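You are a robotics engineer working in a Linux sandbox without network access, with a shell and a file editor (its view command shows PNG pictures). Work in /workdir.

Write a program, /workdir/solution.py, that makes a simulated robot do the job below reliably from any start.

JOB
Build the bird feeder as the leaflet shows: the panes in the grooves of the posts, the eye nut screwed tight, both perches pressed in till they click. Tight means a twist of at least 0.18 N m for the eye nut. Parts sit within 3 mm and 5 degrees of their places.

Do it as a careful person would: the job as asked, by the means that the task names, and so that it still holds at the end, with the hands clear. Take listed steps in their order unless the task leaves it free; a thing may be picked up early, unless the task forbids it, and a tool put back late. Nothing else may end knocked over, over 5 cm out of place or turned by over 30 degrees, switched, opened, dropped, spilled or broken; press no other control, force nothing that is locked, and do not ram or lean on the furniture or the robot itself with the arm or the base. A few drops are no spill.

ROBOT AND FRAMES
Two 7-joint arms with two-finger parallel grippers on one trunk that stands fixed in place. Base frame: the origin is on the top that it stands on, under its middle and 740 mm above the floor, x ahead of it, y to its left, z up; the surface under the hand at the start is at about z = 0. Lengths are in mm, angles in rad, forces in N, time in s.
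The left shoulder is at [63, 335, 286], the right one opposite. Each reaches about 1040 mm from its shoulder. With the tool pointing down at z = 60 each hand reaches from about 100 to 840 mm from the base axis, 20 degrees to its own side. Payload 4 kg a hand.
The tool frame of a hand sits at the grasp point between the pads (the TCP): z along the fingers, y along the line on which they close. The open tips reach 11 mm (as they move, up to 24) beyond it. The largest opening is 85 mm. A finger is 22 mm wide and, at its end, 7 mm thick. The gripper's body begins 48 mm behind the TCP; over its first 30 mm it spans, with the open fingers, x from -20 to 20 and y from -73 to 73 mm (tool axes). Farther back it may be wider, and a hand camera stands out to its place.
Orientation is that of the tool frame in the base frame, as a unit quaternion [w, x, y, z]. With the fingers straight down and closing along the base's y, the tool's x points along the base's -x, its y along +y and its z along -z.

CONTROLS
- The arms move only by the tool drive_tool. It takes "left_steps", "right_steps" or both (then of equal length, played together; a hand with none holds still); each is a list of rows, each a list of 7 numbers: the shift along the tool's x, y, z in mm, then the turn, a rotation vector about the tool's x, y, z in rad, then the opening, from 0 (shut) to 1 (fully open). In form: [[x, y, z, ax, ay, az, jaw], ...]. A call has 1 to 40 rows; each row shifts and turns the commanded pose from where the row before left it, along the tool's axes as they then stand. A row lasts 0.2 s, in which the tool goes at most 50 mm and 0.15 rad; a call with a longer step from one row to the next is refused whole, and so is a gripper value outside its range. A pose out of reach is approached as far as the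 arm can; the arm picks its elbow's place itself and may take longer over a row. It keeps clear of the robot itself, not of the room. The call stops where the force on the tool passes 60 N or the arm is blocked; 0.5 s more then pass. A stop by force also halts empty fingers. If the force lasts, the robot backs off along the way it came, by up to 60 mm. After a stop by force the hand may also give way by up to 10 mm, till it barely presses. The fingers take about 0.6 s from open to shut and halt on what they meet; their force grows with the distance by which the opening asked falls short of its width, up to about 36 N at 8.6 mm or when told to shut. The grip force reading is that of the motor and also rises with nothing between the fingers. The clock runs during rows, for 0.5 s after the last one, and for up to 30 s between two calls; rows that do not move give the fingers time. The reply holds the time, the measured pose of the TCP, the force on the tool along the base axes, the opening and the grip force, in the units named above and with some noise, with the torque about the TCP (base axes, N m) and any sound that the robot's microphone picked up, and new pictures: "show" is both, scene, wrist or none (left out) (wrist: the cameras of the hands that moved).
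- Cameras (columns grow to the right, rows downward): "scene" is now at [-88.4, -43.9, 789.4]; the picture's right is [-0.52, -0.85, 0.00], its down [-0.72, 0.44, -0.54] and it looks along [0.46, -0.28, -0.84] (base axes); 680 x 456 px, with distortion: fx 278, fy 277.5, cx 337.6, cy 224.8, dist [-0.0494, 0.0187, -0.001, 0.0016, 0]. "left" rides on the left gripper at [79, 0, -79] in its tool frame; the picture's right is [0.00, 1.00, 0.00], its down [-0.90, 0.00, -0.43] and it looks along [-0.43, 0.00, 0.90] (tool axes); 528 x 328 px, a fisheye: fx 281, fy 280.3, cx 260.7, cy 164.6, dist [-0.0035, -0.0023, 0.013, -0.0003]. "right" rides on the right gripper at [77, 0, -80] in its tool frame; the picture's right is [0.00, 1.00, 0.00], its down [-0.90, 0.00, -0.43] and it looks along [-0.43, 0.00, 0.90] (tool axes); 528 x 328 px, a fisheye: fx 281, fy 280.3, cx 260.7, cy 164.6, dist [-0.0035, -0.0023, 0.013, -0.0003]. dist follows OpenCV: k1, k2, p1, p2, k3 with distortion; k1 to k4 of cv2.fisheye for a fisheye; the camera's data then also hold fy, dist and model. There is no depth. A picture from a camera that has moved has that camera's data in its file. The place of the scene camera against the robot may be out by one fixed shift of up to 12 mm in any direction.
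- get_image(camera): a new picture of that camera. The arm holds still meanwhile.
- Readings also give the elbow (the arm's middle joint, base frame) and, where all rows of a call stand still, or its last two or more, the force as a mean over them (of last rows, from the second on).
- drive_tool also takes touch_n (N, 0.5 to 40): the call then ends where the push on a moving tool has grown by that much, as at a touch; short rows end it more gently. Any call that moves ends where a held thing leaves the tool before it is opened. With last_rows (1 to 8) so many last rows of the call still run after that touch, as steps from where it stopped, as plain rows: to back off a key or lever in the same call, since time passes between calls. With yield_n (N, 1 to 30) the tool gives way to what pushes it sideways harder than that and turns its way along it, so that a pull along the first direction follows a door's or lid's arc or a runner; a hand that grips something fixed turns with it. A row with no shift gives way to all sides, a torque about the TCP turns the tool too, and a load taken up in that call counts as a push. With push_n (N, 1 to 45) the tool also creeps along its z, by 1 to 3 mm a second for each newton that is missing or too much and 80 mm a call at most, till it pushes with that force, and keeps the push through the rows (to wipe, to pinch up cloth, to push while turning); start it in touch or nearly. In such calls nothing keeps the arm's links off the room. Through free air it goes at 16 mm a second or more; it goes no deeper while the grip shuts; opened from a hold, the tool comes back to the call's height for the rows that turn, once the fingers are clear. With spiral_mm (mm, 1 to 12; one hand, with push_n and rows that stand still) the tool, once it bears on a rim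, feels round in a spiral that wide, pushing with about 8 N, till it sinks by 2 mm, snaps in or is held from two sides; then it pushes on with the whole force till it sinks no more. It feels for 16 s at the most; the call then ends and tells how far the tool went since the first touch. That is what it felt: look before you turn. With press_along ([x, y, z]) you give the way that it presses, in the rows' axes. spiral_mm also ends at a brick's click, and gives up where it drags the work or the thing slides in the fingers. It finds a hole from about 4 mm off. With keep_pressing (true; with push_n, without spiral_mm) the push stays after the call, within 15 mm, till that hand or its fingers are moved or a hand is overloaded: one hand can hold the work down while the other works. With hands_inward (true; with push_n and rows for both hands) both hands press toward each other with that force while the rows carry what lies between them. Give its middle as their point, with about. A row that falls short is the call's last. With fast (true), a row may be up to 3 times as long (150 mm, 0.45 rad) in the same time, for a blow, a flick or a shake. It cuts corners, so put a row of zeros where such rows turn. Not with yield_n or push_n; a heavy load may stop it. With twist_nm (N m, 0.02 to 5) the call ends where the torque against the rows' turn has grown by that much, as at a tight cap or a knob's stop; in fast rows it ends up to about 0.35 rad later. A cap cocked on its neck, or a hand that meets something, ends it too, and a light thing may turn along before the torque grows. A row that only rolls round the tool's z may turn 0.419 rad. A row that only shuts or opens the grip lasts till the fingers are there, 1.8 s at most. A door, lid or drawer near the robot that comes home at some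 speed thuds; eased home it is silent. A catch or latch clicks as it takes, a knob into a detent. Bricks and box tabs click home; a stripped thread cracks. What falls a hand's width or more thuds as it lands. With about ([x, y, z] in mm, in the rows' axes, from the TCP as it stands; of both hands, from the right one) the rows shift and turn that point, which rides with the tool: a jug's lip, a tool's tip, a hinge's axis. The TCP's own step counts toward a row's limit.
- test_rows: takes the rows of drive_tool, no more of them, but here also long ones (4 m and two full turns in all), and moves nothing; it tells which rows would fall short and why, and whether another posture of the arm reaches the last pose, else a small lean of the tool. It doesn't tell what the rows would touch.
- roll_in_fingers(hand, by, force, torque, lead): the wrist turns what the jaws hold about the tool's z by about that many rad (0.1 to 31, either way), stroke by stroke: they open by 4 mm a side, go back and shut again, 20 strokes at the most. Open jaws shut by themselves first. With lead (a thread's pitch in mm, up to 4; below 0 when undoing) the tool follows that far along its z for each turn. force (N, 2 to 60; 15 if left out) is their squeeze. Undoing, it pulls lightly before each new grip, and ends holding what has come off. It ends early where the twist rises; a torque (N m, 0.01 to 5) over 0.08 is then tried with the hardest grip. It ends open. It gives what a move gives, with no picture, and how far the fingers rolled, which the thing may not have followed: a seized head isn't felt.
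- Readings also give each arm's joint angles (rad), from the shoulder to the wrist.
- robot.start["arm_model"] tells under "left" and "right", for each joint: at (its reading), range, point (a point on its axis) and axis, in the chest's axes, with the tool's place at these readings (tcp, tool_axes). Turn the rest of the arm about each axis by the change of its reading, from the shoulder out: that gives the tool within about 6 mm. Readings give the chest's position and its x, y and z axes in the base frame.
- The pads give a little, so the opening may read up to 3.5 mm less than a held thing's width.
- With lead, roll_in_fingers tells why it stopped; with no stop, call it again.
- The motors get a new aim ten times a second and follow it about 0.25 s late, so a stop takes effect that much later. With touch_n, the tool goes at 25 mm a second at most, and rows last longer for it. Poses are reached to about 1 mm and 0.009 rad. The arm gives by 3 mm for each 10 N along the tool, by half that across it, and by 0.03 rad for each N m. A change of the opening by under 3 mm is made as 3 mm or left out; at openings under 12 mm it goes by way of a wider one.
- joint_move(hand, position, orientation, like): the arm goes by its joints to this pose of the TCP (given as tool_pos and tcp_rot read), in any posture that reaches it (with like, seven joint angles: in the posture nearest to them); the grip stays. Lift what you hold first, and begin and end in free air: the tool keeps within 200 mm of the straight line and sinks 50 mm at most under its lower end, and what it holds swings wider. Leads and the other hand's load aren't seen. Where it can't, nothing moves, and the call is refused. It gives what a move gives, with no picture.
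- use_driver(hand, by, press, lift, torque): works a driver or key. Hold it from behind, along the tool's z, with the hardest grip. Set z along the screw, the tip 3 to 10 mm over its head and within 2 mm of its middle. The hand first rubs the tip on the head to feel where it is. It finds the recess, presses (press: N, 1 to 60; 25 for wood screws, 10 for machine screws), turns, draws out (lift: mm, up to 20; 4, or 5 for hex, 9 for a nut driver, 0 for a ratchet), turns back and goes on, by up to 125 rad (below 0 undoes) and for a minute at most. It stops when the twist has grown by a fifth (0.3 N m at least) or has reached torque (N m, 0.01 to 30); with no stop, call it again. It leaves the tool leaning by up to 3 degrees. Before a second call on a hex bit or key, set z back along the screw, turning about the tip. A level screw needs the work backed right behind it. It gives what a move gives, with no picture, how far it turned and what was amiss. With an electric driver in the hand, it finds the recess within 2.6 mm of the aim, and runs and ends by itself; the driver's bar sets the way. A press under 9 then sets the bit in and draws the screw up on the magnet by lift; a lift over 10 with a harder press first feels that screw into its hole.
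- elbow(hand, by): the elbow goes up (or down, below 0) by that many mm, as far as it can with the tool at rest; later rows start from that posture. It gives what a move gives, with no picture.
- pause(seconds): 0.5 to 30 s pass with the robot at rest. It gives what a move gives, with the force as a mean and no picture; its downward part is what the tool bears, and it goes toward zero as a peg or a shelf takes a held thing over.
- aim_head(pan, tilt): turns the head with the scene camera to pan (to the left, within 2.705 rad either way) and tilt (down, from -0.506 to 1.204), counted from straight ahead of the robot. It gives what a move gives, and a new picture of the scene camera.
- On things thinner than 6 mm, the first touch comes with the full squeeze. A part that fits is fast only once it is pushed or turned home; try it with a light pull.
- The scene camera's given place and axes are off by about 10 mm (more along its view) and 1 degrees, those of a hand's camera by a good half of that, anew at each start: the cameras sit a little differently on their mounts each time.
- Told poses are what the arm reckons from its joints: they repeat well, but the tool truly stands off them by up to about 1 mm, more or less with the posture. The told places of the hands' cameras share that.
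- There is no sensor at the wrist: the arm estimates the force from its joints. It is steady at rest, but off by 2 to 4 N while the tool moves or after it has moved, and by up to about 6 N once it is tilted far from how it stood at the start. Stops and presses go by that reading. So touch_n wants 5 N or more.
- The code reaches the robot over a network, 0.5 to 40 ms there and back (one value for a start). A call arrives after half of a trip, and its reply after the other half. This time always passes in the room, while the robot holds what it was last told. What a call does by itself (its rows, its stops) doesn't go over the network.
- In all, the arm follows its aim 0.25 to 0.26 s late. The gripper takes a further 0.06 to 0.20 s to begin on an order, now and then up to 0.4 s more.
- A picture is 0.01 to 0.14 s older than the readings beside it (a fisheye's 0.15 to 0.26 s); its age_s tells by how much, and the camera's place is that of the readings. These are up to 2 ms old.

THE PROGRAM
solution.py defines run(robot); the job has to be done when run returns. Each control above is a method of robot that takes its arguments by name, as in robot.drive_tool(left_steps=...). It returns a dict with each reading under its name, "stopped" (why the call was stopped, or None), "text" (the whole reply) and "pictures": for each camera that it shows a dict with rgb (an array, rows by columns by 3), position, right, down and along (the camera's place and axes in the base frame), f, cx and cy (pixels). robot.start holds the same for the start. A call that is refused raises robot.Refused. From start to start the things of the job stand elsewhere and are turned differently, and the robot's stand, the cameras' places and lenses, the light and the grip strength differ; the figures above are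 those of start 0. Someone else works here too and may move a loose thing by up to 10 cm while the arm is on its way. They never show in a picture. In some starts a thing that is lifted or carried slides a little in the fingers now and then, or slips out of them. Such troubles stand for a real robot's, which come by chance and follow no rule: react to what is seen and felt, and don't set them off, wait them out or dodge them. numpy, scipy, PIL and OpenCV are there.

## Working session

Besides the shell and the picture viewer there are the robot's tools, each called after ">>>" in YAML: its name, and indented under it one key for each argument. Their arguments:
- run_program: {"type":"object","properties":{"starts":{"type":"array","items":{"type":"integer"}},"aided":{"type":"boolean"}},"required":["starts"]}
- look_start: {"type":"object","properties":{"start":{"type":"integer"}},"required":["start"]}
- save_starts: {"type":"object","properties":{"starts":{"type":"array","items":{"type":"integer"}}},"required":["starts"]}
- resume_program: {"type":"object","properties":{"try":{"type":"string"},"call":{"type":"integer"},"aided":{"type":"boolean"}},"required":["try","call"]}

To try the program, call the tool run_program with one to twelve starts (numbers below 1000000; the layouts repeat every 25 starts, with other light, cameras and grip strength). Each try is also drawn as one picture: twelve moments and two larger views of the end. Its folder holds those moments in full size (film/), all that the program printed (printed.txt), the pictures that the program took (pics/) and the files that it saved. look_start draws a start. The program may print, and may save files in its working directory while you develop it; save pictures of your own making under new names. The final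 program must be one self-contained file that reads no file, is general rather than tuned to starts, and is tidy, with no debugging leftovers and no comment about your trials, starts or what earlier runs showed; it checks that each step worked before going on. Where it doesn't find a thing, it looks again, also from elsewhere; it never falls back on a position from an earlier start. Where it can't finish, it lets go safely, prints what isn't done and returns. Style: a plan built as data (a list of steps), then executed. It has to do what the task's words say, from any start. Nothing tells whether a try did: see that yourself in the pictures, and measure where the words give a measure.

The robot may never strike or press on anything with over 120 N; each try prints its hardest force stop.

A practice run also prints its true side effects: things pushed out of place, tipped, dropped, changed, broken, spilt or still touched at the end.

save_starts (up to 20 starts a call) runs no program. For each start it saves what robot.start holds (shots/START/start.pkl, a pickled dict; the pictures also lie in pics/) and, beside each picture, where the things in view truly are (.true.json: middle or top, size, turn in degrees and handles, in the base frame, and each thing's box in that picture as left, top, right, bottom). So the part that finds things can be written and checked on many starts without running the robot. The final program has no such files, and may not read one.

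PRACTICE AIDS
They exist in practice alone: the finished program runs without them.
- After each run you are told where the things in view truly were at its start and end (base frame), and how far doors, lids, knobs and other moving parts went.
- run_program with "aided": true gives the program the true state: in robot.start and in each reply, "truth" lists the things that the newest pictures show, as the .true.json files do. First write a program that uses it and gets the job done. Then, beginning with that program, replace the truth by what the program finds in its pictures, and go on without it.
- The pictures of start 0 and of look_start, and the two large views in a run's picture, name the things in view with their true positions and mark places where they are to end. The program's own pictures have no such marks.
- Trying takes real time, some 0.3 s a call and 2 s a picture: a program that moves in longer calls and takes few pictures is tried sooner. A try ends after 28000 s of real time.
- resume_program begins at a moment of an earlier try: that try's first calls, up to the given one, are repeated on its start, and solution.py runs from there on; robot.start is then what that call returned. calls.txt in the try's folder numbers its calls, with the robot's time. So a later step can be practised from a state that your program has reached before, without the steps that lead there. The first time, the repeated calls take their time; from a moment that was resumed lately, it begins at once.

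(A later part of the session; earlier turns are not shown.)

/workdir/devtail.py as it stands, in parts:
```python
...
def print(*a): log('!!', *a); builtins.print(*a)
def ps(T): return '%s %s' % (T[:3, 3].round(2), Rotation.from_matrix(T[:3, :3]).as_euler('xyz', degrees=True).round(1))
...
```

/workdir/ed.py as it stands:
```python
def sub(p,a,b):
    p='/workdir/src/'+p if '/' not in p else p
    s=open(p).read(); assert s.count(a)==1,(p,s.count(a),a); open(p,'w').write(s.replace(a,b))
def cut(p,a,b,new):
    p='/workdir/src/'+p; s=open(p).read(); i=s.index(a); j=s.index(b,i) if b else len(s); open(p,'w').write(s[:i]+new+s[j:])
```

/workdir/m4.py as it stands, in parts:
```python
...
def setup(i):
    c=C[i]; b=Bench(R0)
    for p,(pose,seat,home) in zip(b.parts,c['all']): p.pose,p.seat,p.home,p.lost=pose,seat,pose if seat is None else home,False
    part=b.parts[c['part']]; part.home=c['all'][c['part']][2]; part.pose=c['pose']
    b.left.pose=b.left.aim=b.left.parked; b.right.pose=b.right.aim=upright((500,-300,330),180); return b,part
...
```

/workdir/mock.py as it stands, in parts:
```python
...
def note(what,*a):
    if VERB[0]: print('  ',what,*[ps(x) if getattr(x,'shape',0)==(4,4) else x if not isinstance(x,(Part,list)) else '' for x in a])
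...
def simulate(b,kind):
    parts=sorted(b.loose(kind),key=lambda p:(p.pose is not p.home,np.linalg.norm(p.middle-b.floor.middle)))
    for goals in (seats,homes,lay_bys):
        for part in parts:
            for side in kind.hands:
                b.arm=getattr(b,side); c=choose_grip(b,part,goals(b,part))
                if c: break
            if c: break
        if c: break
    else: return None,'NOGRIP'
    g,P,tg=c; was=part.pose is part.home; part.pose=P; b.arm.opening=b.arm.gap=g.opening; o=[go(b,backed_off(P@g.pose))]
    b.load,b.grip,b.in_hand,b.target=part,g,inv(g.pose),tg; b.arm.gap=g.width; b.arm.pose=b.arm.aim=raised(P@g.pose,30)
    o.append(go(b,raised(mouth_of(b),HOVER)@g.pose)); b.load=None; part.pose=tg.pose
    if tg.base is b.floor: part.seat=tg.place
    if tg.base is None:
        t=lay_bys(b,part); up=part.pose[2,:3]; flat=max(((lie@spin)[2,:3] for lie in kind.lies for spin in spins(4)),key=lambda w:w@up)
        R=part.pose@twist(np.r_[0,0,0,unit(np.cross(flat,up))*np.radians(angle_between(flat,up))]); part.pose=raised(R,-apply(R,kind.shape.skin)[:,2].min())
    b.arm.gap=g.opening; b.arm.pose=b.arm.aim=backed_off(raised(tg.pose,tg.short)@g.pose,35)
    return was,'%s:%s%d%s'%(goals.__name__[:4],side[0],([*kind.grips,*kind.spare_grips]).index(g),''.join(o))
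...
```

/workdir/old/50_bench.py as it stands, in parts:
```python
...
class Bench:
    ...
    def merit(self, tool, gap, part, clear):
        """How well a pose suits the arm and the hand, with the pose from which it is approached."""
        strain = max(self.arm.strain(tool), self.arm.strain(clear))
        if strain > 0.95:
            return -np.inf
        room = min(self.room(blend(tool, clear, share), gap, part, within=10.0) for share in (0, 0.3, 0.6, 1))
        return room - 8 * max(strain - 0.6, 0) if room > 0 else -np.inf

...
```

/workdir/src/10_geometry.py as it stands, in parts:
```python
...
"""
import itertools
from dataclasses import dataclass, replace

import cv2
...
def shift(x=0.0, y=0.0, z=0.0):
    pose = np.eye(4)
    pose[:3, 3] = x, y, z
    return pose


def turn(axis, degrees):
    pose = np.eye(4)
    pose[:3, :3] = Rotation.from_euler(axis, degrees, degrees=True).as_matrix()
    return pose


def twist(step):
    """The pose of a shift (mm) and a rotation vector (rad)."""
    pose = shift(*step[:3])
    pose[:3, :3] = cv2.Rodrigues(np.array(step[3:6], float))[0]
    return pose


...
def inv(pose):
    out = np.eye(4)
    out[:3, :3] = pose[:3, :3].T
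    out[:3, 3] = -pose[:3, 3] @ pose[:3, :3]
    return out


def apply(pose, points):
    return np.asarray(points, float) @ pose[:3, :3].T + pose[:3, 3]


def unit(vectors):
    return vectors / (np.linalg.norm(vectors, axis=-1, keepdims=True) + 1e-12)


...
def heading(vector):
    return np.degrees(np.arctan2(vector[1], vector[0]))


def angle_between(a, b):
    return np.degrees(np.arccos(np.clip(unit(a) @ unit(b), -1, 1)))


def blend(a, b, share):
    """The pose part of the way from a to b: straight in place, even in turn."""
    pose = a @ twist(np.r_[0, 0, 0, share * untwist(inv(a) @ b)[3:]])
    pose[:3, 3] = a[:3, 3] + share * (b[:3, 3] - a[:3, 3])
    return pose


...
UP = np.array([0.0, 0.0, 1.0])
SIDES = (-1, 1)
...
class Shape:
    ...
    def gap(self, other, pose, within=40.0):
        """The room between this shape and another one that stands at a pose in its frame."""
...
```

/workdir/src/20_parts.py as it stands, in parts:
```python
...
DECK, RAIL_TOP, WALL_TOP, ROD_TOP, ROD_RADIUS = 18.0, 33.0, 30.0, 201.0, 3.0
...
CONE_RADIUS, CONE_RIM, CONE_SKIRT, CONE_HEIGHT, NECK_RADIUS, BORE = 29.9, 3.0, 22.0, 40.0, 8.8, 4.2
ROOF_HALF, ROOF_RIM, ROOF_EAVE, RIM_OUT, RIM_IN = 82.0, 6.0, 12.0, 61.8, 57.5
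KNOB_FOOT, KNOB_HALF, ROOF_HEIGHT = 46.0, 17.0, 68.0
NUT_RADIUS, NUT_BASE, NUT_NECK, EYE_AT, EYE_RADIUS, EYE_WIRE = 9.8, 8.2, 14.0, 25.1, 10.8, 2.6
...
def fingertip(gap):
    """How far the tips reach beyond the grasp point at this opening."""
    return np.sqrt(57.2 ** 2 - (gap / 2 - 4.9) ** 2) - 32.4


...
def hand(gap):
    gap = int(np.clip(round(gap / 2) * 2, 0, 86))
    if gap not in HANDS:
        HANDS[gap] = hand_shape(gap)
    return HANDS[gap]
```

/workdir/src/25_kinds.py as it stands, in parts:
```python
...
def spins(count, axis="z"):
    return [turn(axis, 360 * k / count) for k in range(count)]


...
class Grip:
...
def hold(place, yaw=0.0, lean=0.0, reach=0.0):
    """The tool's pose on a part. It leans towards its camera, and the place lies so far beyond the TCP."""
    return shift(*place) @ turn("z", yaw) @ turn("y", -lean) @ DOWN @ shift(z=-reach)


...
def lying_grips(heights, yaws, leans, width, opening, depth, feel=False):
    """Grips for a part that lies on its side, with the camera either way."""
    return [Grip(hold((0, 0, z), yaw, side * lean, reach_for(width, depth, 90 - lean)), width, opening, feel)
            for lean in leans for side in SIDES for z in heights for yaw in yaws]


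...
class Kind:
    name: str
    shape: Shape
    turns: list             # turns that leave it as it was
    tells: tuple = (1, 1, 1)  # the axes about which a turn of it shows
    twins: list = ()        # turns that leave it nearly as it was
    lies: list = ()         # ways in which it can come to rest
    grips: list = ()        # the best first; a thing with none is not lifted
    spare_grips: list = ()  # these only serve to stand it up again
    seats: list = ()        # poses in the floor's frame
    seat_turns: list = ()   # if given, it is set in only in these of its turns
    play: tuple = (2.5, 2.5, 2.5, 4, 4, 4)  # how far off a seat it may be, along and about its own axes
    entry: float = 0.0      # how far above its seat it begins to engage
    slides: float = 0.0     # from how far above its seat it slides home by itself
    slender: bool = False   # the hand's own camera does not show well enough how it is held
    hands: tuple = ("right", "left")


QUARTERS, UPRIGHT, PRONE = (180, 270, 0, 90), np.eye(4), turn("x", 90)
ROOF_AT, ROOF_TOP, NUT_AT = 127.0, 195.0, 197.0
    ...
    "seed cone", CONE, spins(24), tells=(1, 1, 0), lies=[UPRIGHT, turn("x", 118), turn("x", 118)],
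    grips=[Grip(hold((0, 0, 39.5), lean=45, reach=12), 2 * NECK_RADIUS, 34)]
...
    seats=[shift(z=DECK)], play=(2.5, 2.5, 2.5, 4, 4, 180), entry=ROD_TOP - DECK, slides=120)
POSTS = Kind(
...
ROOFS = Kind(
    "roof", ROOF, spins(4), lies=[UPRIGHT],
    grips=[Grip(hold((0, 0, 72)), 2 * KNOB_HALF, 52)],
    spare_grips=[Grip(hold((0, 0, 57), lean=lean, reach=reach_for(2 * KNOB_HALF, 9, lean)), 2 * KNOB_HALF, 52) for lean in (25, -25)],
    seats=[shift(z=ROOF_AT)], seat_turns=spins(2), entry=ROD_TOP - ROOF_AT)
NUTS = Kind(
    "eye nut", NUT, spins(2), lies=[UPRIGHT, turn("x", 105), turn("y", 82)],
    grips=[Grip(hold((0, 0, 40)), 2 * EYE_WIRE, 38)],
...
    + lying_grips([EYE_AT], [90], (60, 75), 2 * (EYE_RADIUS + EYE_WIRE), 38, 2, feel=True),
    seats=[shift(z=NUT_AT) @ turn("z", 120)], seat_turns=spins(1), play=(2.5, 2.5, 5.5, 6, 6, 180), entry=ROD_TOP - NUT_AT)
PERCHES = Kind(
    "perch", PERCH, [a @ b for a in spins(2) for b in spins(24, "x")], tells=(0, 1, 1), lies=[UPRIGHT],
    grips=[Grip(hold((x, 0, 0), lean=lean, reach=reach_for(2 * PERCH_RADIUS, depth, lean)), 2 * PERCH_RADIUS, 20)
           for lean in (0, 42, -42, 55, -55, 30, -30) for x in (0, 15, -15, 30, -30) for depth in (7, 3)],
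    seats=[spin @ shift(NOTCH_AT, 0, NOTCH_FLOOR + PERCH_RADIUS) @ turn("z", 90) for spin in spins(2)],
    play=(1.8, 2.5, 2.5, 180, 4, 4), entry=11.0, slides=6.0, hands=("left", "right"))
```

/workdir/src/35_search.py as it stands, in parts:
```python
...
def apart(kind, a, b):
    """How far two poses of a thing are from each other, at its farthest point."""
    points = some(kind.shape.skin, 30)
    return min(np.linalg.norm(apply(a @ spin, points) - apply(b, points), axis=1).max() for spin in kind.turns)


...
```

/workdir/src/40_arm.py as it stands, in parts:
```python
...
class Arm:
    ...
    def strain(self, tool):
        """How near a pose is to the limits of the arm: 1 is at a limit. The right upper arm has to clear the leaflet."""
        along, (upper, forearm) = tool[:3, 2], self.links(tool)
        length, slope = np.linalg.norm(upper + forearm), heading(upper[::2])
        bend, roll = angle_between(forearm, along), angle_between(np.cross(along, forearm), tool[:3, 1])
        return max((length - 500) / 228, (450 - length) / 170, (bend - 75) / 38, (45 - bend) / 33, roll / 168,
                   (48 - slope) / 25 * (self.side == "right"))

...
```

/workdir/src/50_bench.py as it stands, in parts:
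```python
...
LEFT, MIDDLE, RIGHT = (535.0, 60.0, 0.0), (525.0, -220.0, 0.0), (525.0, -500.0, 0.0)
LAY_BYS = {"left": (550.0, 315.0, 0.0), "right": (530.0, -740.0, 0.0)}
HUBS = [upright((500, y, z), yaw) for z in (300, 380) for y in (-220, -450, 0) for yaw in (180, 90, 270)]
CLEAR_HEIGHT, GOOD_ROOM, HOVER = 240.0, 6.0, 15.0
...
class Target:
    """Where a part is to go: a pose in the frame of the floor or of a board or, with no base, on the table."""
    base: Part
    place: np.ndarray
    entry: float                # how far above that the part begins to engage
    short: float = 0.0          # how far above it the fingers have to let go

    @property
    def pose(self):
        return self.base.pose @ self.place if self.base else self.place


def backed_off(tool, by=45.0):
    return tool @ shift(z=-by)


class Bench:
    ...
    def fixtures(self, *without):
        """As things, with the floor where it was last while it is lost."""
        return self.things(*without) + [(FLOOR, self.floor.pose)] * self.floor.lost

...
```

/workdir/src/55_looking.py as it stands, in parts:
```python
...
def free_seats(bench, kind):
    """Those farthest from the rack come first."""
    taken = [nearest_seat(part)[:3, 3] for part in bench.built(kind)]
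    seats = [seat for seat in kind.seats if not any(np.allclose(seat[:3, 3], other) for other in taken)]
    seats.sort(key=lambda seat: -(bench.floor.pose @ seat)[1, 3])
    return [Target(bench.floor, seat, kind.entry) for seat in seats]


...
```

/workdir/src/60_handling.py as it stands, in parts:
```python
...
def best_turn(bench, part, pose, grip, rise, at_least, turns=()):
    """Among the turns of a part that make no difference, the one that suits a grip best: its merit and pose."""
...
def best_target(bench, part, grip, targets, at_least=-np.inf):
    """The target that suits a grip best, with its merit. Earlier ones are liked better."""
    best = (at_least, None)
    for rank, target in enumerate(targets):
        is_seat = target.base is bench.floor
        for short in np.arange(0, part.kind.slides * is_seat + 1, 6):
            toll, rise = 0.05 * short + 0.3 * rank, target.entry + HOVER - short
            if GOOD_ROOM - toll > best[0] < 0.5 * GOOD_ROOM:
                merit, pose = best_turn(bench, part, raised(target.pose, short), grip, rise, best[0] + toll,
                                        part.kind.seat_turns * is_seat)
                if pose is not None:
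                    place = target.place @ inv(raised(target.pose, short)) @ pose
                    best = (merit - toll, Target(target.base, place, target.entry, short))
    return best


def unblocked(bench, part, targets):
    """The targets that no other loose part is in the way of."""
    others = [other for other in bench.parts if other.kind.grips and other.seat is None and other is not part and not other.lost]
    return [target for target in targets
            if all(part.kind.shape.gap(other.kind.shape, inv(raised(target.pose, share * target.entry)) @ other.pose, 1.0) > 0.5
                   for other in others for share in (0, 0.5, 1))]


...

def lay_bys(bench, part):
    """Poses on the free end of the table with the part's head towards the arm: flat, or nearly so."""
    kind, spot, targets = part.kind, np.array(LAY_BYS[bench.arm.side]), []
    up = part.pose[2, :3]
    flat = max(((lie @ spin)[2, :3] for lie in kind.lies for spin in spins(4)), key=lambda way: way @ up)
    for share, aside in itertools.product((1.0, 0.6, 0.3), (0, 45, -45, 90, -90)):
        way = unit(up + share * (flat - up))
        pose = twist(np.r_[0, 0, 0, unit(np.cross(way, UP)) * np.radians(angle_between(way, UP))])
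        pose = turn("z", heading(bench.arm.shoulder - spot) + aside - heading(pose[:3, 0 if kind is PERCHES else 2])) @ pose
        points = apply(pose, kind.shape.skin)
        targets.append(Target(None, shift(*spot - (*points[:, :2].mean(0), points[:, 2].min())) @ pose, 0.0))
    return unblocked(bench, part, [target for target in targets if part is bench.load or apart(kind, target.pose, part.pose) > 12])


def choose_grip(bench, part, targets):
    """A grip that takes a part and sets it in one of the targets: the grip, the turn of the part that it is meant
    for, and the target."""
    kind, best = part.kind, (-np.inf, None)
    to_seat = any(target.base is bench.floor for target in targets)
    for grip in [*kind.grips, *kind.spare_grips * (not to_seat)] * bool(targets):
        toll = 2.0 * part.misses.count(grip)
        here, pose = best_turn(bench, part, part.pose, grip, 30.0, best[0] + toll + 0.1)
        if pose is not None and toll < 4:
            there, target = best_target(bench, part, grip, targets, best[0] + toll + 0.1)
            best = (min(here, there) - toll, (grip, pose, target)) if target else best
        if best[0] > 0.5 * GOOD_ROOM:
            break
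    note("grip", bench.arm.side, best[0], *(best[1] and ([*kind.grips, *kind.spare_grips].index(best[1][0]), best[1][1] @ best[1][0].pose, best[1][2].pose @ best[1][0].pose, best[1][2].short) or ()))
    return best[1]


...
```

```bash
cd /workdir; python3 - <<'E'
from ed import *
cut('60_handling.py','def lay_bys','def choose_grip','''def lay_bys(bench, part):
    """Poses on the free end of the table: as the part lies best, slanting so that it topples into that, or as it
    lies now. Its head should point to the arm."""
    kind, spot, up, targets = part.kind, np.array(LAY_BYS[bench.arm.side]), part.pose[2, :3], []
    best = max(((kind.lies[0] @ spin)[2, :3] for spin in spins(4)), key=lambda way: way @ up)
    slants = {min(slant, angle_between(best, up)) for slant in (0, kind.topples / 2, kind.topples, 180)}
    for slant, aside in itertools.product(sorted(slants), (0, 45, -45, 90, -90, 135, -135, 180)):
        pose = swing(swing(best, up, slant)[:3, :3] @ best, UP)
        pose = turn("z", heading(bench.arm.shoulder - spot) + aside - heading(pose[:3, 0 if kind is PERCHES else 2])) @ pose
        points = apply(pose, kind.shape.skin)
        pose = shift(*spot - (*points[:, :2].mean(0), points[:, 2].min())) @ pose
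        if part is bench.load or apart(kind, pose, part.pose) > 12:
            toll = 0.02 * min(slant, kind.topples) + 1.0 * (slant > kind.topples) + 0.008 * abs(aside) * (pose[2, 2] < 0.5)
            targets.append(Target(None, pose, 0.0, toll=toll))
    return unblocked(bench, part, sorted(targets, key=lambda target: target.toll))


''')
sub('10_geometry.py','''def blend(''','''def swing(a, b, degrees=None):
    """The turn from one direction towards another: all the way, or by so much."""
    axis = unit(np.cross(a, b + (1e-6, 0, 0)))
    return twist(np.r_[0, 0, 0, axis * np.radians(angle_between(a, b) if degrees is None else degrees)])


def blend(''')
sub('60_handling.py','''with its merit. Earlier ones are liked better."""
    best = (at_least, None)
    for rank, target in enumerate(targets):''','''with its merit."""
    best = (at_least, None)
    for target in targets:''')
sub('60_handling.py','0.05 * short + 0.3 * rank','0.05 * short + target.toll')
sub('60_handling.py','Target(target.base, place, target.entry, short))','replace(target, place=place, short=short))')
sub('55_looking.py','''    return [Target(bench.floor, seat, kind.entry) for seat in seats]''','''    return [Target(bench.floor, seat, kind.entry, toll=0.3 * rank) for rank, seat in enumerate(seats)]''')
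sub('50_bench.py','''    short: float = 0.0          # how far above it the fingers have to let go
''','''    short: float = 0.0          # how far above it the fingers have to let go
    toll: float = 0.0           # how much less it is liked than others
''')
sub('25_kinds.py','''    lies: list = ()         # ways in which it can come to rest
''','''    lies: list = ()         # ways in which it can come to rest, the best first
    topples: float = 50.0   # from how far off the best of them it falls into it
''')
sub('25_kinds.py','''2 * NECK_RADIUS, 34)]
    + lying_grips([33], [0], (70, 85, 100), 2 * NECK_RADIUS, 30, 6),
''','''2 * NECK_RADIUS, 34)],
    spare_grips=lying_grips([33], [0], (100, 85, 115, 70), 2 * NECK_RADIUS, 28, 6)
    + lying_grips([CONE_RIM / 2], [0], (105, 90, 120, 75, 140, 160), 2 * CONE_RADIUS, 72, 9),
''')
sub('25_kinds.py','''lies=[UPRIGHT, turn("x", 105), turn("y", 82)],''','''lies=[UPRIGHT, turn("x", 105), turn("y", 82)], topples=12.0,''')
sub('25_kinds.py','''2 * (EYE_RADIUS + EYE_WIRE), 38, 2, feel=True),''','''2 * (EYE_RADIUS + EYE_WIRE), 38, 2, feel=True)
    + lying_grips([1.0], range(0, 180, 30), (100, 80, 120), 2 * NUT_RADIUS, 29, 5)
    + lying_grips([EYE_AT], [90], (90, 105), 2 * (EYE_RADIUS + EYE_WIRE), 36, 2, feel=True)
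    + lying_grips([EYE_AT + 4], [0], (85, 105), 2 * EYE_WIRE, 18, 4),''')
sub('25_kinds.py','''2 * KNOB_HALF, 52) for lean in (25, -25)],''','''2 * KNOB_HALF, 52) for lean in (25, -25)]
    + [Grip(shift(x, ROOF_HALF - 14, 12) @ turn("x", 80) @ turn("z", yaw) @ shift(z=-fingertip(13)), 13, 30)
       for x in (0, 35, -35) for yaw in (0, 180)],''')
sub('25_kinds.py','spins(4), lies=[UPRIGHT],','spins(4), lies=[UPRIGHT, UPRIGHT, turn("x", 140)],')
E
sed -i 's/^        t=lay_bys(b,part); up=part.pose\[2,:3\]; flat=.*$/        up=part.pose[2,:3]; flat=max(((kind.lies[0]@spin)[2,:3] for spin in spins(4)),key=lambda w:w@up)\n        if angle_between(up,flat)>kind.topples+1: flat=max(((lie@spin)[2,:3] for lie in kind.lies for spin in spins(24)),key=lambda w:w@up)/' mock.py
export OMP_NUM_THREADS=1;  for k in cone nut roof perch; do python3 m4.py $k; done
```

```text
cone 36 {'lay_r lay_r lay_r lay_r lay_r lay_r lay_r lay_r lay_r LOOP': 14, 'seatr': 19, 'lay_r lay_r seatr': 2, 'lay_r lay_r NOGRIP': 1} tmax 11
   lay_:r9 lay_:r5 lay_:r6 lay_:r6 lay_:r5 lay_:r6 lay_:r6 lay_:r5 lay_:r6 LOOP 0 m[500, -159, 35] tilt 119 hd 100 ny 119
   lay_:r14 lay_:r6 lay_:r5 lay_:r6 lay_:r6 lay_:r5 lay_:r6 lay_:r6 lay_:r5 LOOP 39 m[537, -195, 35] tilt 119 hd -133 ny 80
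   lay_:r5 lay_:r5 lay_:r6 lay_:r6 lay_:r5 lay_:r6 lay_:r6 lay_:r5 lay_:r6 LOOP 78 m[663, -168, 17] tilt 119 hd 7 ny 80
   lay_:r9 lay_:r6 lay_:r6 lay_:r5 lay_:r6 lay_:r6 lay_:r5 lay_:r6 lay_:r6 LOOP 79 m[643, -98, 19] tilt 130 hd -125 ny 50
   lay_:r5 lay_:r5 lay_:r6 lay_:r6 lay_:r5 lay_:r6 lay_:r6 lay_:r5 lay_:r6 LOOP 157 m[626, -85, 17] tilt 119 hd 78 ny 31
   lay_:r6 lay_:r6 lay_:r5 lay_:r6 lay_:r6 lay_:r5 lay_:r6 lay_:r6 lay_:r5 LOOP 197 m[527, -50, 25] tilt 119 hd -107 ny 80
   lay_:r13 lay_:r1 NOGRIP 234 m[531, -233, 35] tilt 119 hd 48 ny 61
   lay_:r6 lay_:r6 lay_:r5 lay_:r6 lay_:r6 lay_:r5 lay_:r6 lay_:r6 lay_:r5 LOOP 273 m[612, 0, 25] tilt 119 hd -143 ny 80
   lay_:r14 lay_:r6 lay_:r5 lay_:r6 lay_:r6 lay_:r5 lay_:r6 lay_:r6 lay_:r5 LOOP 274 m[556, -222, 35] tilt 119 hd 151 ny 137
   lay_:r13 lay_:r5 lay_:r6 lay_:r6 lay_:r5 lay_:r6 lay_:r6 lay_:r5 lay_:r6 LOOP 313 m[553, -229, 35] tilt 119 hd -176 ny 137
   lay_:r17 lay_:r5 lay_:r6 lay_:r6 lay_:r5 lay_:r6 lay_:r6 lay_:r5 lay_:r6 LOOP 351 m[550, -222, 38] tilt 136 hd 171 ny 133
   lay_:r17 lay_:r5 lay_:r6 lay_:r6 lay_:r5 lay_:r6 lay_:r6 lay_:r5 lay_:r6 LOOP 353 m[514, -279, 35] tilt 119 hd 43 ny 31
   lay_:r17 lay_:r5 lay_:r6 lay_:r6 lay_:r5 lay_:r6 lay_:r6 lay_:r5 lay_:r6 LOOP 390 m[481, -231, 39] tilt 140 hd 31 ny 86
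   lay_:r9 lay_:r5 lay_:r6 lay_:r6 lay_:r5 lay_:r6 lay_:r6 lay_:r5 lay_:r6 LOOP 391 m[578, -67, 17] tilt 119 hd 96 ny 80
nut 36 {'NOGRIP': 7, 'lay_r lay_r lay_r lay_r lay_r lay_r lay_r lay_r lay_r LOOP': 15, 'seatr': 5, 'homer seatr': 7, 'homel seatr': 2} tmax 5
   NOGRIP 30 m[510, -103, 14] tilt 77 hd -60 ny 162
   lay_:r18 lay_:r18 lay_:r12 lay_:r12 lay_:r12 lay_:r12 lay_:r12 lay_:r12 lay_:r12 LOOP 31 m[586, -52, 15] tilt 105 hd -167 ny 16
   NOGRIP 32 m[474, -73, 9] tilt 94 hd 155 ny 34
   lay_:r12 lay_:r36 lay_:r36 lay_:r35 lay_:r36 lay_:r36 lay_:r35 lay_:r36 lay_:r36 LOOP 69 m[450, -62, 7] tilt 103 hd 111 ny 163
   lay_:r43 lay_:r12 lay_:r12 lay_:r12 lay_:r12 lay_:r12 lay_:r12 lay_:r12 lay_:r12 LOOP 108 m[589, -328, 7] tilt 105 hd 18 ny 164
   lay_:r11 lay_:r36 lay_:r35 lay_:r36 lay_:r36 lay_:r35 lay_:r36 lay_:r36 lay_:r35 LOOP 109 m[536, -64, 15] tilt 103 hd 44 ny 163
   NOGRIP 110 m[530, -110, 8] tilt 100 hd -62 ny 155
   NOGRIP 147 m[530, -93, 11] tilt 85 hd 32 ny 90
   lay_:r18 lay_:r18 lay_:r12 lay_:r12 lay_:r12 lay_:r12 lay_:r12 lay_:r12 lay_:r12 LOOP 187 m[716, -187, 7] tilt 105 hd -133 ny 164
   lay_:r11 lay_:r11 lay_:r11 lay_:r11 lay_:r11 lay_:r11 lay_:r11 lay_:r11 lay_:r11 LOOP 226 m[530, -71, 17] tilt 94 hd 25 ny 146
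   lay_:r36 lay_:r12 lay_:r12 lay_:r12 lay_:r12 lay_:r12 lay_:r12 lay_:r12 lay_:r12 LOOP 264 m[453, -61, 13] tilt 113 hd -104 ny 23
   NOGRIP 265 m[566, -341, 7] tilt 103 hd -167 ny 163
   lay_:r42 lay_:r36 lay_:r36 lay_:r35 lay_:r36 lay_:r36 lay_:r35 lay_:r36 lay_:r36 LOOP 305 m[585, -137, 7] tilt 103 hd -149 ny 17
   lay_:r12 lay_:r36 lay_:r37 lay_:r37 lay_:r36 lay_:r37 lay_:r37 lay_:r36 lay_:r37 LOOP 342 m[515, -86, 7] tilt 103 hd 43 ny 163
roof 36 {'lay_l homel seatr': 4, 'homer seatr': 4, 'seatr': 22, 'lay_r seatr': 4, 'homel seatr': 1, 'lay_l homer seatr': 1} tmax 3
perch 72 {'seatl': 44, 'homer seatl': 4, 'homel seatl': 14, 'seatr': 8, 'homelNOROUTE seatl': 1, 'NOGRIP': 1} tmax 17
   home:l1NOROUTE seat:l35 154 m[422, -139, 32] tilt 71 hd -60 ny 49
   NOGRIP 347 m[371, -172, 5] tilt 90 hd 83 ny 15
```

```bash
cd /workdir; python3 - <<'E'
from ed import *
cut('60_handling.py','def lay_bys','def choose_grip','''def lay_bys(bench, part, righted=True):
    """Poses on the free end of the table, best with the head towards the arm. The part is righted as far as it
    then topples by itself into the way in which it lies best, or it is only turned."""
    kind, spot, up, targets = part.kind, np.array(LAY_BYS[bench.arm.side]), part.pose[2, :3], []
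    best = max(((kind.lies[0] @ spin)[2, :3] for spin in spins(4)), key=lambda way: way @ up)
    slants = {min(slant, angle_between(best, up)) for slant in ((0, kind.topples / 2, kind.topples) if righted else (180,))}
    for slant, aside in itertools.product(slants, (0, 45, -45, 90, -90, 135, -135, 180)):
        pose = swing(apply(swing(best, up, slant), best), UP)
        pose = turn("z", heading(bench.arm.shoulder - spot) + aside - heading(pose[:3, 0 if kind is PERCHES else 2])) @ pose
        points = apply(pose, kind.shape.skin)
        pose = shift(*spot - (*points[:, :2].mean(0), points[:, 2].min())) @ pose
        if part is bench.load or apart(kind, pose, part.pose) > 12:
            targets.append(Target(None, pose, 0.0, toll=0.02 * slant * righted + 0.012 * abs(aside) * (pose[2, 2] < 0.5)))
    return unblocked(bench, part, sorted(targets, key=lambda target: target.toll))


def turnabouts(bench, part):
    return lay_bys(bench, part, righted=False)


''')
E
sed -i 's/for goals in (seats,homes,lay_bys):/for goals in (seats,homes,lay_bys,turnabouts):/' mock.py
export OMP_NUM_THREADS=1;  for k in cone nut; do python3 m4.py $k | cut -c1-200; done
```

```text
cone 36 {'lay_r NOGRIP': 7, 'seatr': 19, 'turnr lay_r NOGRIP': 5, 'turnr turnr lay_r NOGRIP': 1, 'lay_l seatr': 2, 'turnr lay_r seatr': 1, 'turnr turnr turnr lay_r NOGRIP': 1} tmax 7
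   lay_:r15 NOGRIP 0 m[500, -159, 35] tilt 119 hd 100 ny 119
   turn:r14 lay_:r16 NOGRIP 39 m[537, -195, 35] tilt 119 hd -133 ny 80
   turn:r5 turn:r5 lay_:r16 NOGRIP 78 m[663, -168, 17] tilt 119 hd 7 ny 80
   lay_:r16 NOGRIP 79 m[643, -98, 19] tilt 130 hd -125 ny 50
   lay_:r11 NOGRIP 157 m[626, -85, 17] tilt 119 hd 78 ny 31
   lay_:r1 NOGRIP 197 m[527, -50, 25] tilt 119 hd -107 ny 80
   turn:r18 lay_:r1 NOGRIP 234 m[531, -233, 35] tilt 119 hd 48 ny 61
   lay_:r15 NOGRIP 273 m[612, 0, 25] tilt 119 hd -143 ny 80
   turn:r14 lay_:r1 NOGRIP 274 m[556, -222, 35] tilt 119 hd 151 ny 137
   turn:r13 lay_:r11 NOGRIP 313 m[553, -229, 35] tilt 119 hd -176 ny 137
   turn:r17 turn:r2 turn:r2 lay_:r1 NOGRIP 351 m[550, -222, 38] tilt 136 hd 171 ny 133
   lay_:r15 NOGRIP 353 m[514, -279, 35] tilt 119 hd 43 ny 31
   turn:r17 lay_:r11 NOGRIP 390 m[481, -231, 39] tilt 140 hd 31 ny 86
   lay_:r15 NOGRIP 391 m[578, -67, 17] tilt 119 hd 96 ny 80
nut 36 {'NOGRIP': 7, 'turnr turnr turnr homer seatr': 5, 'turnr turnr turnr turnr turnr turnr turnr turnr turnr LOOP': 9, 'seatr': 5, 'homer seatr': 7, 'homel seatr': 2, 'turnr homer seatr': 1} tmax 6
   NOGRIP 30 m[510, -103, 14] tilt 77 hd -60 ny 162
   NOGRIP 32 m[474, -73, 9] tilt 94 hd 155 ny 34
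   turn:r12 turn:r18 turn:r17 turn:r17 turn:r17 turn:r17 turn:r17 turn:r17 turn:r17 LOOP 69 m[450, -62, 7] tilt 103 hd 111 ny 163
   turn:r11 turn:r36 turn:r18 turn:r17 turn:r17 turn:r17 turn:r17 turn:r17 turn:r17 LOOP 109 m[536, -64, 15] tilt 103 hd 44 ny 163
   NOGRIP 110 m[530, -110, 8] tilt 100 hd -62 ny 155
   NOGRIP 147 m[530, -93, 11] tilt 85 hd 32 ny 90
   turn:r11 turn:r11 turn:r11 turn:r11 turn:r11 turn:r11 turn:r11 turn:r11 turn:r11 LOOP 226 m[530, -71, 17] tilt 94 hd 25 ny 146
   NOGRIP 265 m[566, -341, 7] tilt 103 hd -167 ny 163
   turn:r42 turn:r18 turn:r17 turn:r17 turn:r17 turn:r17 turn:r17 turn:r17 turn:r17 LOOP 305 m[585, -137, 7] tilt 103 hd -149 ny 17
   turn:r12 turn:r18 turn:r18 turn:r18 turn:r18 turn:r18 turn:r18 turn:r18 turn:r18 LOOP 342 m[515, -86, 7] tilt 103 hd 43 ny 163
   turn:r35 turn:r35 turn:r35 turn:r35 turn:r35 turn:r35 turn:r35 turn:r35 turn:r35 LOOP 344 m[504, -98, 7] tilt 103 hd -18 ny 17
   NOGRIP 381 m[482, -186, 11] tilt 84 hd -150 ny 101
   turn:r35 turn:r35 turn:r35 turn:r35 turn:r35 turn:r35 turn:r35 turn:r35 turn:r35 LOOP 420 m[536, -23, 15] tilt 103 hd 25 ny 163
   turn:r47 turn:r18 turn:r17 turn:r17 turn:r17 turn:r17 turn:r17 turn:r17 turn:r17 LOOP 421 m[528, -12, 15] tilt 103 hd 75 ny 163
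```

```bash
cd /workdir; cat > m5.py <<'E'
# m5.py kind case hops goals: merits of each grip after some hops
import sys; A=sys.argv[:]; sys.argv=A[:2]
from m4 import *
b,part=setup(int(A[2]))
for _ in range(int(A[3])): print(simulate(b,kind)[1],end=' ')
print(ps(part.pose))
def why(tool,g):
    tool=backed_off(tool,2.0*g.feel); O=b.fixtures(part); N={id(p.kind.shape):p.kind.name[:5] for p in b.parts}
    w=min([((hand(gap).skin@tool[2,:3]).min()+tool[2,3],'table') for gap in (g.opening,g.width)]+[(hand(g.opening).gap(o,inv(tool)@P,20),N.get(id(o),'furn')) for o,P in O])
    return 's%.2f %s%.1f'%(b.arm.strain(tool),w[1],w[0])
for side in kind.hands[:1]:
    b.arm=getattr(b,side); out=[]
    for i,g in enumerate([*kind.grips,*kind.spare_grips]):
        T=min((part.pose@s@g.pose for s in kind.turns),key=lambda T:T[2,2])
        if T[2,2]>-0.4: continue
        here,pose=best_turn(b,part,part.pose,g,30.,-np.inf)
        out.append('%d:%.0f°%s'%(i,angle_between(T[:3,2],-UP),' %.1f>%.1f'%(here,best_target(b,part,g,eval(A[4])(b,part))[0]) if pose is not None else ' '+why(T,g)))
    print(side,' | '.join(out))
E
export OMP_NUM_THREADS=1; python3 m5.py nut 344 1 homes;  for c in 30 32 110 147 265; do python3 m5.py nut $c 0 turnabouts | cut -c1-900; done
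```

```text
turn:r35 [ 528.79 -722.28   12.94] rpy [105.5  -14.48   0.84]
right 5:47° s2.19 table-2.8 | 6:47° s2.19 table-2.8 | 7:33° s1.06 table-2.1 | 8:33° s1.06 table-2.1 | 10:44° s2.04 table-5.0 | 11:15° 0.9>-inf | 12:15° 3.6>-inf | 13:44° s0.24 furn-17.4 | 16:44° s2.04 table-5.0 | 17:15° 0.9>-inf | 18:15° 1.1>-inf | 19:44° s0.84 furn-17.4 | 22:51° s2.13 table-7.4 | 23:29° s1.86 table0.6 | 24:29° -1.6>-inf | 25:51° s0.38 furn-25.4 | 28:51° s2.13 table-7.4 | 29:29° s1.86 table0.6 | 30:29° -2.7>-inf | 31:51° s0.97 furn-25.4 | 34:44° s1.55 table-2.2 | 35:20° 5.4>-inf | 36:20° 3.5>-inf | 37:44° s0.52 furn-12.1 | 40:44° s1.55 table-2.2 | 41:20° 4.3>-inf | 42:20° 3.5>-inf | 43:44° s0.55 furn-12.1 | 45:21° s0.62 table-1.8 | 46:21° s0.93 table-1.8 | 47:14° 3.5>-inf | 48:14° 1.1>-inf
[501.19 -87.77   9.39] rpy [ -76.63  -12.7  -152.92]
right 5:21° s0.45 roof-21.3 | 6:21° s0.63 roof-21.3 | 7:13° s0.52 roof-13.5 | 8:13° s0.55 roof-13.5 | 11:49° s2.04 table-9.9 | 12:26° s0.67 plain-1.9 | 13:29° s0.98 roof-11.5 | 14:52° s0.94 furn-38.8 | 17:49° s2.04 table-9.9 | 18:26° s0.40 plain-1.9 | 19:29° s0.48 roof-6.3 | 20:52° s0.94 furn-38.8 | 23:42° s1.69 table-7.4 | 24:13° s0.56 roof-11.5 | 25:17° s1.07 roof-19.2 | 26:46° s1.06 roof-18.0 | 29:42° s1.69 table-7.4 | 30:13° s0.51 roof-13.0 | 31:17° s1.07 roof-19.2 | 32:46° s1.06 roof-18.0 | 35:60° s2.40 table-9.9 | 36:45° s0.75 plain-3.8 | 37:46° s1.03 table-2.9 | 38:62° s0.72 furn-65.2 | 41:60° s2.40 table-9.9 | 42:45° s0.48 plain-3.8 | 43:46° s0.04 table-2.9 | 44:62° s0.46 furn-65.2 | 45:18° s0.61 roof-11.0 | 46:18° s0.46 roof-12.9 | 47:31° s0.69 floor-4.1 | 48:31° s0.39 floor-4.1
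[490.98 -80.46  10.13] rpy [  94.65   33.69 -112.12]
right 3:62° s1.26 table-12.3 | 4:62° s1.26 table-12.3 | 5:47° s1.12 furn-32.2 | 6:47° s1.12 furn-31.8 | 7:38° s1.03 roof-12.2 | 8:38° s1.03 roof-12.6 | 9:56° s2.28 table-10.5 | 11:64° s0.88 post-30.9 | 12:34° s0.78 roof-40.5 | 13:7° s0.82 roof-13.7 | 14:27° s0.68 plain-4.0 | 15:56° s2.28 table-10.5 | 17:64° s0.88 post-30.9 | 18:34° s0.41 roof-40.5 | 19:7° s0.25 roof-13.7 | 20:27° s0.65 plain-4.0 | 21:58° s1.77 table-11.7 | 23:65° s1.14 furn-16.1 | 24:36° s0.83 roof-35.9 | 25:14° s0.67 roof-3.1 | 26:30° s0.59 plain-4.0 | 27:58° s1.77 table-11.7 | 29:65° s1.14 furn-16.1 | 30:36° s0.83 roof-35.9 | 31:14° s0.67 roof-6.8 | 32:30° s0.48 plain-3.9 | 33:59° s2.27 plain-11.3 | 35:65° s0.98 pane-39.1 | 36:41° s0.95 roof-40.5 | 37:26° s0.90 roof-30.1 | 38:36° s1.17 plain-3.9 | 39:59° s2.27 plain-11.3 | 41:65° s0.98 pane-39.1 | 42:41° s0.49 roof-40.5 | 43:26° s0.51 roof-30.1 | 44:36° s1.17 plain-3.7
[521.58 -94.33  11.01] rpy [-100.47  -22.94 -148.22]
right 5:46° s1.30 roof-20.4 | 6:46° s1.30 roof-20.4 | 7:34° s1.05 roof-30.5 | 8:34° s1.05 roof-30.5 | 9:66° s1.15 furn-74.8 | 11:52° s2.17 table-8.7 | 12:23° s0.74 roof-6.2 | 13:7° s0.54 roof-14.4 | 14:36° s0.74 roof-30.0 | 15:66° s1.15 furn-74.8 | 17:52° s2.17 table-8.7 | 18:23° s0.74 roof-8.3 | 19:7° s0.53 roof-13.2 | 20:36° s0.74 roof-30.0 | 23:57° s2.21 table-10.6 | 24:30° s0.93 roof-29.6 | 25:21° s0.29 roof-35.1 | 26:41° s0.64 roof-41.4 | 29:57° s2.21 table-10.6 | 30:30° s0.93 roof-29.6 | 31:21° s0.78 roof-35.1 | 32:41° s0.74 roof-41.4 | 33:65° s0.78 furn-74.9 | 35:54° s2.21 table-7.3 | 36:30° s0.65 plain-3.8 | 37:21° s0.78 roof-9.0 | 38:40° s0.77 roof-8.2 | 39:65° s0.78 furn-75.1 | 41:54° s2.21 table-7.3 | 42:30° s0.65 plain-3.5 | 43:21° s0.29 roof-3.9 | 44:40° s0.50 roof-8.8 |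 45:25° s0.86 roof-25.3 | 46:25° s0.86 roof-25.3 | 47:23° s0.73 roof-8.7 | 48:23° s0.73 roof-12.4 | 51:65°
[ 514.37 -102.57    9.75] rpy [   1.03  -85.21 -148.7 ]
right 1:35° s1.54 table3.4 | 2:35° s1.54 table3.4 | 3:20° s0.71 table3.5 | 4:20° s1.05 table3.5 | 9:15° s0.94 roof-15.8 | 10:33° s0.41 roof-41.5 | 11:61° s1.06 post-42.5 | 13:62° s0.47 table-13.2 | 14:33° s0.43 table-5.4 | 15:15° s0.99 roof-15.8 | 16:33° s0.66 roof-41.5 | 17:61° s1.06 post-42.5 | 19:62° s0.60 table-13.2 | 20:33° s0.65 table-5.4 | 21:5° s0.18 roof-2.7 | 22:30° s0.59 roof-39.4 | 23:60° s1.37 post-20.0 | 25:60° s0.70 plain-13.2 | 26:30° s0.23 table-3.7 | 27:5° s1.04 roof-9.8 | 28:30° s0.83 roof-39.4 | 29:60° s1.37 post-20.0 | 31:60° s0.73 plain-13.2 | 32:30° s0.85 table-3.7 | 33:35° s1.06 roof-35.6 | 34:45° s0.73 roof-42.0 | 38:45° s0.79 table-5.4 | 39:35° s0.77 roof-35.6 | 40:45° s0.43 roof-42.0 | 44:45° s0.68 table-5.4 | 49:0° s0.18 roof1.1 | 50:0° s1.04 roof-5.8 | 51:20° s1.10 roof-11.3 | 52:20° s1.10 roof-11.6
[ 583.14 -336.55   11.16] rpy [-102.94   10.93  100.71]
right 5:44° s1.08 floor-3.1 | 6:44° s1.08 floor-3.1 | 7:30° s0.78 roof-19.8 | 8:30° s0.90 roof-19.8 | 10:48° s1.03 board-14.0 | 11:19° s0.81 board-2.0 | 12:11° s1.01 roof-11.6 | 13:40° s0.73 roof-43.8 | 16:48° s1.03 board-14.0 | 17:19° s0.34 board-2.0 | 18:11° s0.27 roof-11.6 | 19:40° s0.44 roof-43.8 | 22:54° s0.74 table-9.6 | 23:29° s0.56 board-3.1 | 24:25° s1.11 roof-16.1 | 25:47° s0.48 roof-43.5 | 28:54° s0.74 table-9.6 | 29:29° s0.51 board-3.7 | 30:25° s1.11 roof-16.1 | 31:47° s0.59 roof-43.5 | 34:48° s1.65 board-13.3 | 35:25° s0.89 board-0.5 | 36:20° s1.05 roof-10.5 | 37:42° s0.89 roof-39.6 | 40:48° s1.65 board-13.3 | 41:25° s0.85 board-0.5 | 42:20° s0.63 roof-10.5 | 43:42° s0.89 roof-39.6 | 45:17° s0.91 roof-15.5 | 46:17° s0.89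 roof-15.5 | 47:11° s1.02 roof-11.8 | 48:11° s0.15 roof-11.8
```

```bash
cd /workdir; python3 - <<'E'
from ed import *
cut('60_handling.py','def lay_bys','def turnabouts','''def laid(kind, up, spot, bearing):
    """The pose of a part on a spot, with one of its directions up and its head along a bearing."""
    pose = swing(up, UP)
    pose = turn("z", bearing - heading(pose[:3, 0 if kind is PERCHES else 2])) @ pose
    points = apply(pose, kind.shape.skin)
    return shift(*np.subtract(spot, (*points[:, :2].mean(0), points[:, 2].min()))) @ pose


def leads_on(bench, part, pose, goals):
    """Whether a hand could take a part from a pose to one of some goals."""
    trial, supposed = copy(bench), replace(part, pose=pose, misses=())
    trial.parts, trial.load = [supposed if each is part else each for each in bench.parts], None
    for targets, side in itertools.product(goals, part.kind.hands):
        trial.arm = getattr(bench, side)
        if choose_grip(trial, supposed, targets(trial, supposed), enough=0.0):
            return True
    return False


def lay_bys(bench, part, righted=True):
    """Poses on a free end of the table from which a part can be taken on. It is righted, at least so far that it
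    topples into the way in which it lies best, or it is only turned about."""
    kind, spot, up, targets = part.kind, LAY_BYS[bench.arm.side], part.pose[2, :3], []
    rest = max(((lie @ spin)[2, :3] for lie in kind.lies[:1 if righted else None] for spin in spins(4 if righted else 24)),
               key=lambda way: way @ up)
    slants = sorted({min(share * kind.topples * righted, angle_between(rest, up)) for share in (0, 0.5, 1)})
    stands = rest[2] > 0.9 and kind is not PERCHES
    for aside in (0, 40, -40, 80, -80, 130, -130, 180)[:8 if stands else 5]:
        bearing = heading(bench.arm.shoulder - spot) + aside
        pose = laid(kind, rest, spot, bearing)
        if stands or leads_on(bench, part, pose, (homes, seats) if righted else (homes, lay_bys)):
            targets += [Target(None, laid(kind, apply(swing(rest, up, slant), rest), spot, bearing), 0.0, toll=0.02 * slant)
                        for slant in slants]
    there = [target for target in targets if part is not bench.load and apart(kind, target.pose, part.pose) < 12]
    return unblocked(bench, part, sorted(set(targets) - set(there), key=lambda target: target.toll))


''')
sub('60_handling.py','sorted(set(targets) - set(there), key=lambda target: target.toll)','sorted((target for target in targets if target not in there), key=lambda target: target.toll)')
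sub('60_handling.py','def choose_grip(bench, part, targets):','def choose_grip(bench, part, targets, enough=0.5 * GOOD_ROOM):')
sub('60_handling.py','''        if best[0] > 0.5 * GOOD_ROOM:
            break
    note("grip", bench.arm.side,''','''        if best[0] > enough:
            break
    note("grip", enough, bench.arm.side,''')
sub('10_geometry.py','import itertools\n','import itertools\nfrom copy import copy\n')
sub('50_bench.py','(530.0, -740.0, 0.0)','(570.0, -738.0, 0.0)')
cut('25_kinds.py','    spare_grips=lying_grips([33]','    seats=[shift(z=DECK)]','''    spare_grips=[Grip(hold((0, 0, 39.5), lean=lean, reach=12), 2 * NECK_RADIUS, 34) for lean in (0, -35)]
    + lying_grips([33], [0], (100, 85, 115, 70), 2 * NECK_RADIUS, 28, 6)
    + lying_grips([CONE_RIM / 2], [0], (105, 90, 120, 75, 140, 160), 2 * CONE_RADIUS, 72, 9),
''')
cut('25_kinds.py','    spare_grips=lying_grips([EYE_AT]','    seats=[shift(z=NUT_AT)','''    spare_grips=lying_grips([EYE_AT], [0], (50, 65), 2 * EYE_WIRE, 20, 9)
    + lying_grips([EYE_AT], [90], (60, 72, 90, 105), 2 * (EYE_RADIUS + EYE_WIRE), 36, 0, feel=True)
    + [grip for depth in (5, 1) for grip in lying_grips([1], range(0, 180, 30), (100, 80, 120, 140), 2 * NUT_RADIUS, 27, depth)]
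    + [Grip(shift(z=19) @ turn("z", yaw) @ turn("x", side * 90) @ shift(z=3 - fingertip(38)), 38, 48)
       for yaw in range(0, 180, 20) for side in SIDES],
''')
E
export OMP_NUM_THREADS=1;  for k in cone nut; do python3 m4.py $k | cut -c1-200; done; timeout 500 python3 m4.py post 2 | cut -c1-250
```

```text
cone 36 {'lay_r seatr': 7, 'seatr': 19, 'turnr lay_r seatr': 6, 'lay_l seatr': 2, 'turnr lay_r homer seatr': 2} tmax 8
nut 36 {'NOGRIP': 13, 'turnr homer seatr': 6, 'seatr': 5, 'homer seatr': 9, 'homel seatr': 1, 'lay_l homer seatr': 2} tmax 7
   NOGRIP 30 m[510, -103, 14] tilt 77 hd -60 ny 162
   NOGRIP 32 m[474, -73, 9] tilt 94 hd 155 ny 34
   NOGRIP 69 m[450, -62, 7] tilt 103 hd 111 ny 163
   NOGRIP 109 m[536, -64, 15] tilt 103 hd 44 ny 163
   NOGRIP 110 m[530, -110, 8] tilt 100 hd -62 ny 155
   NOGRIP 226 m[530, -71, 17] tilt 94 hd 25 ny 146
   NOGRIP 265 m[566, -341, 7] tilt 103 hd -167 ny 163
   NOGRIP 305 m[585, -137, 7] tilt 103 hd -149 ny 17
   NOGRIP 342 m[515, -86, 7] tilt 103 hd 43 ny 163
   NOGRIP 344 m[504, -98, 7] tilt 103 hd -18 ny 17
   NOGRIP 381 m[482, -186, 11] tilt 84 hd -150 ny 101
   NOGRIP 420 m[536, -23, 15] tilt 103 hd 25 ny 163
   NOGRIP 460 m[553, -82, 7] tilt 103 hd -104 ny 17
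post 72 {'lay_r seatr': 4, 'NOGRIP': 7, 'homer seatr': 28, 'lay_r homer seatr': 26, 'homer seatr homer seatr': 2, 'seatr': 5} tmax 4
   NOGRIP 5 m[479, -221, 35] tilt 82 hd -49 ny 84
   NOGRIP 87 m[504, -227, 36] tilt 83 hd 147 ny 132
   NOGRIP 161 m[427, -209, 28] tilt 107 hd -178 ny 163
   NOGRIP 163 m[523, -202, 33] tilt 83 hd -145 ny 90
   NOGRIP 206 m[414, -351, 17] tilt 82 hd -165 ny 14
   NOGRIP 284 m[505, -188, 35] tilt 82 hd 47 ny 170
   NOGRIP 358 m[586, -446, 17] tilt 90 hd -99 ny 180
```

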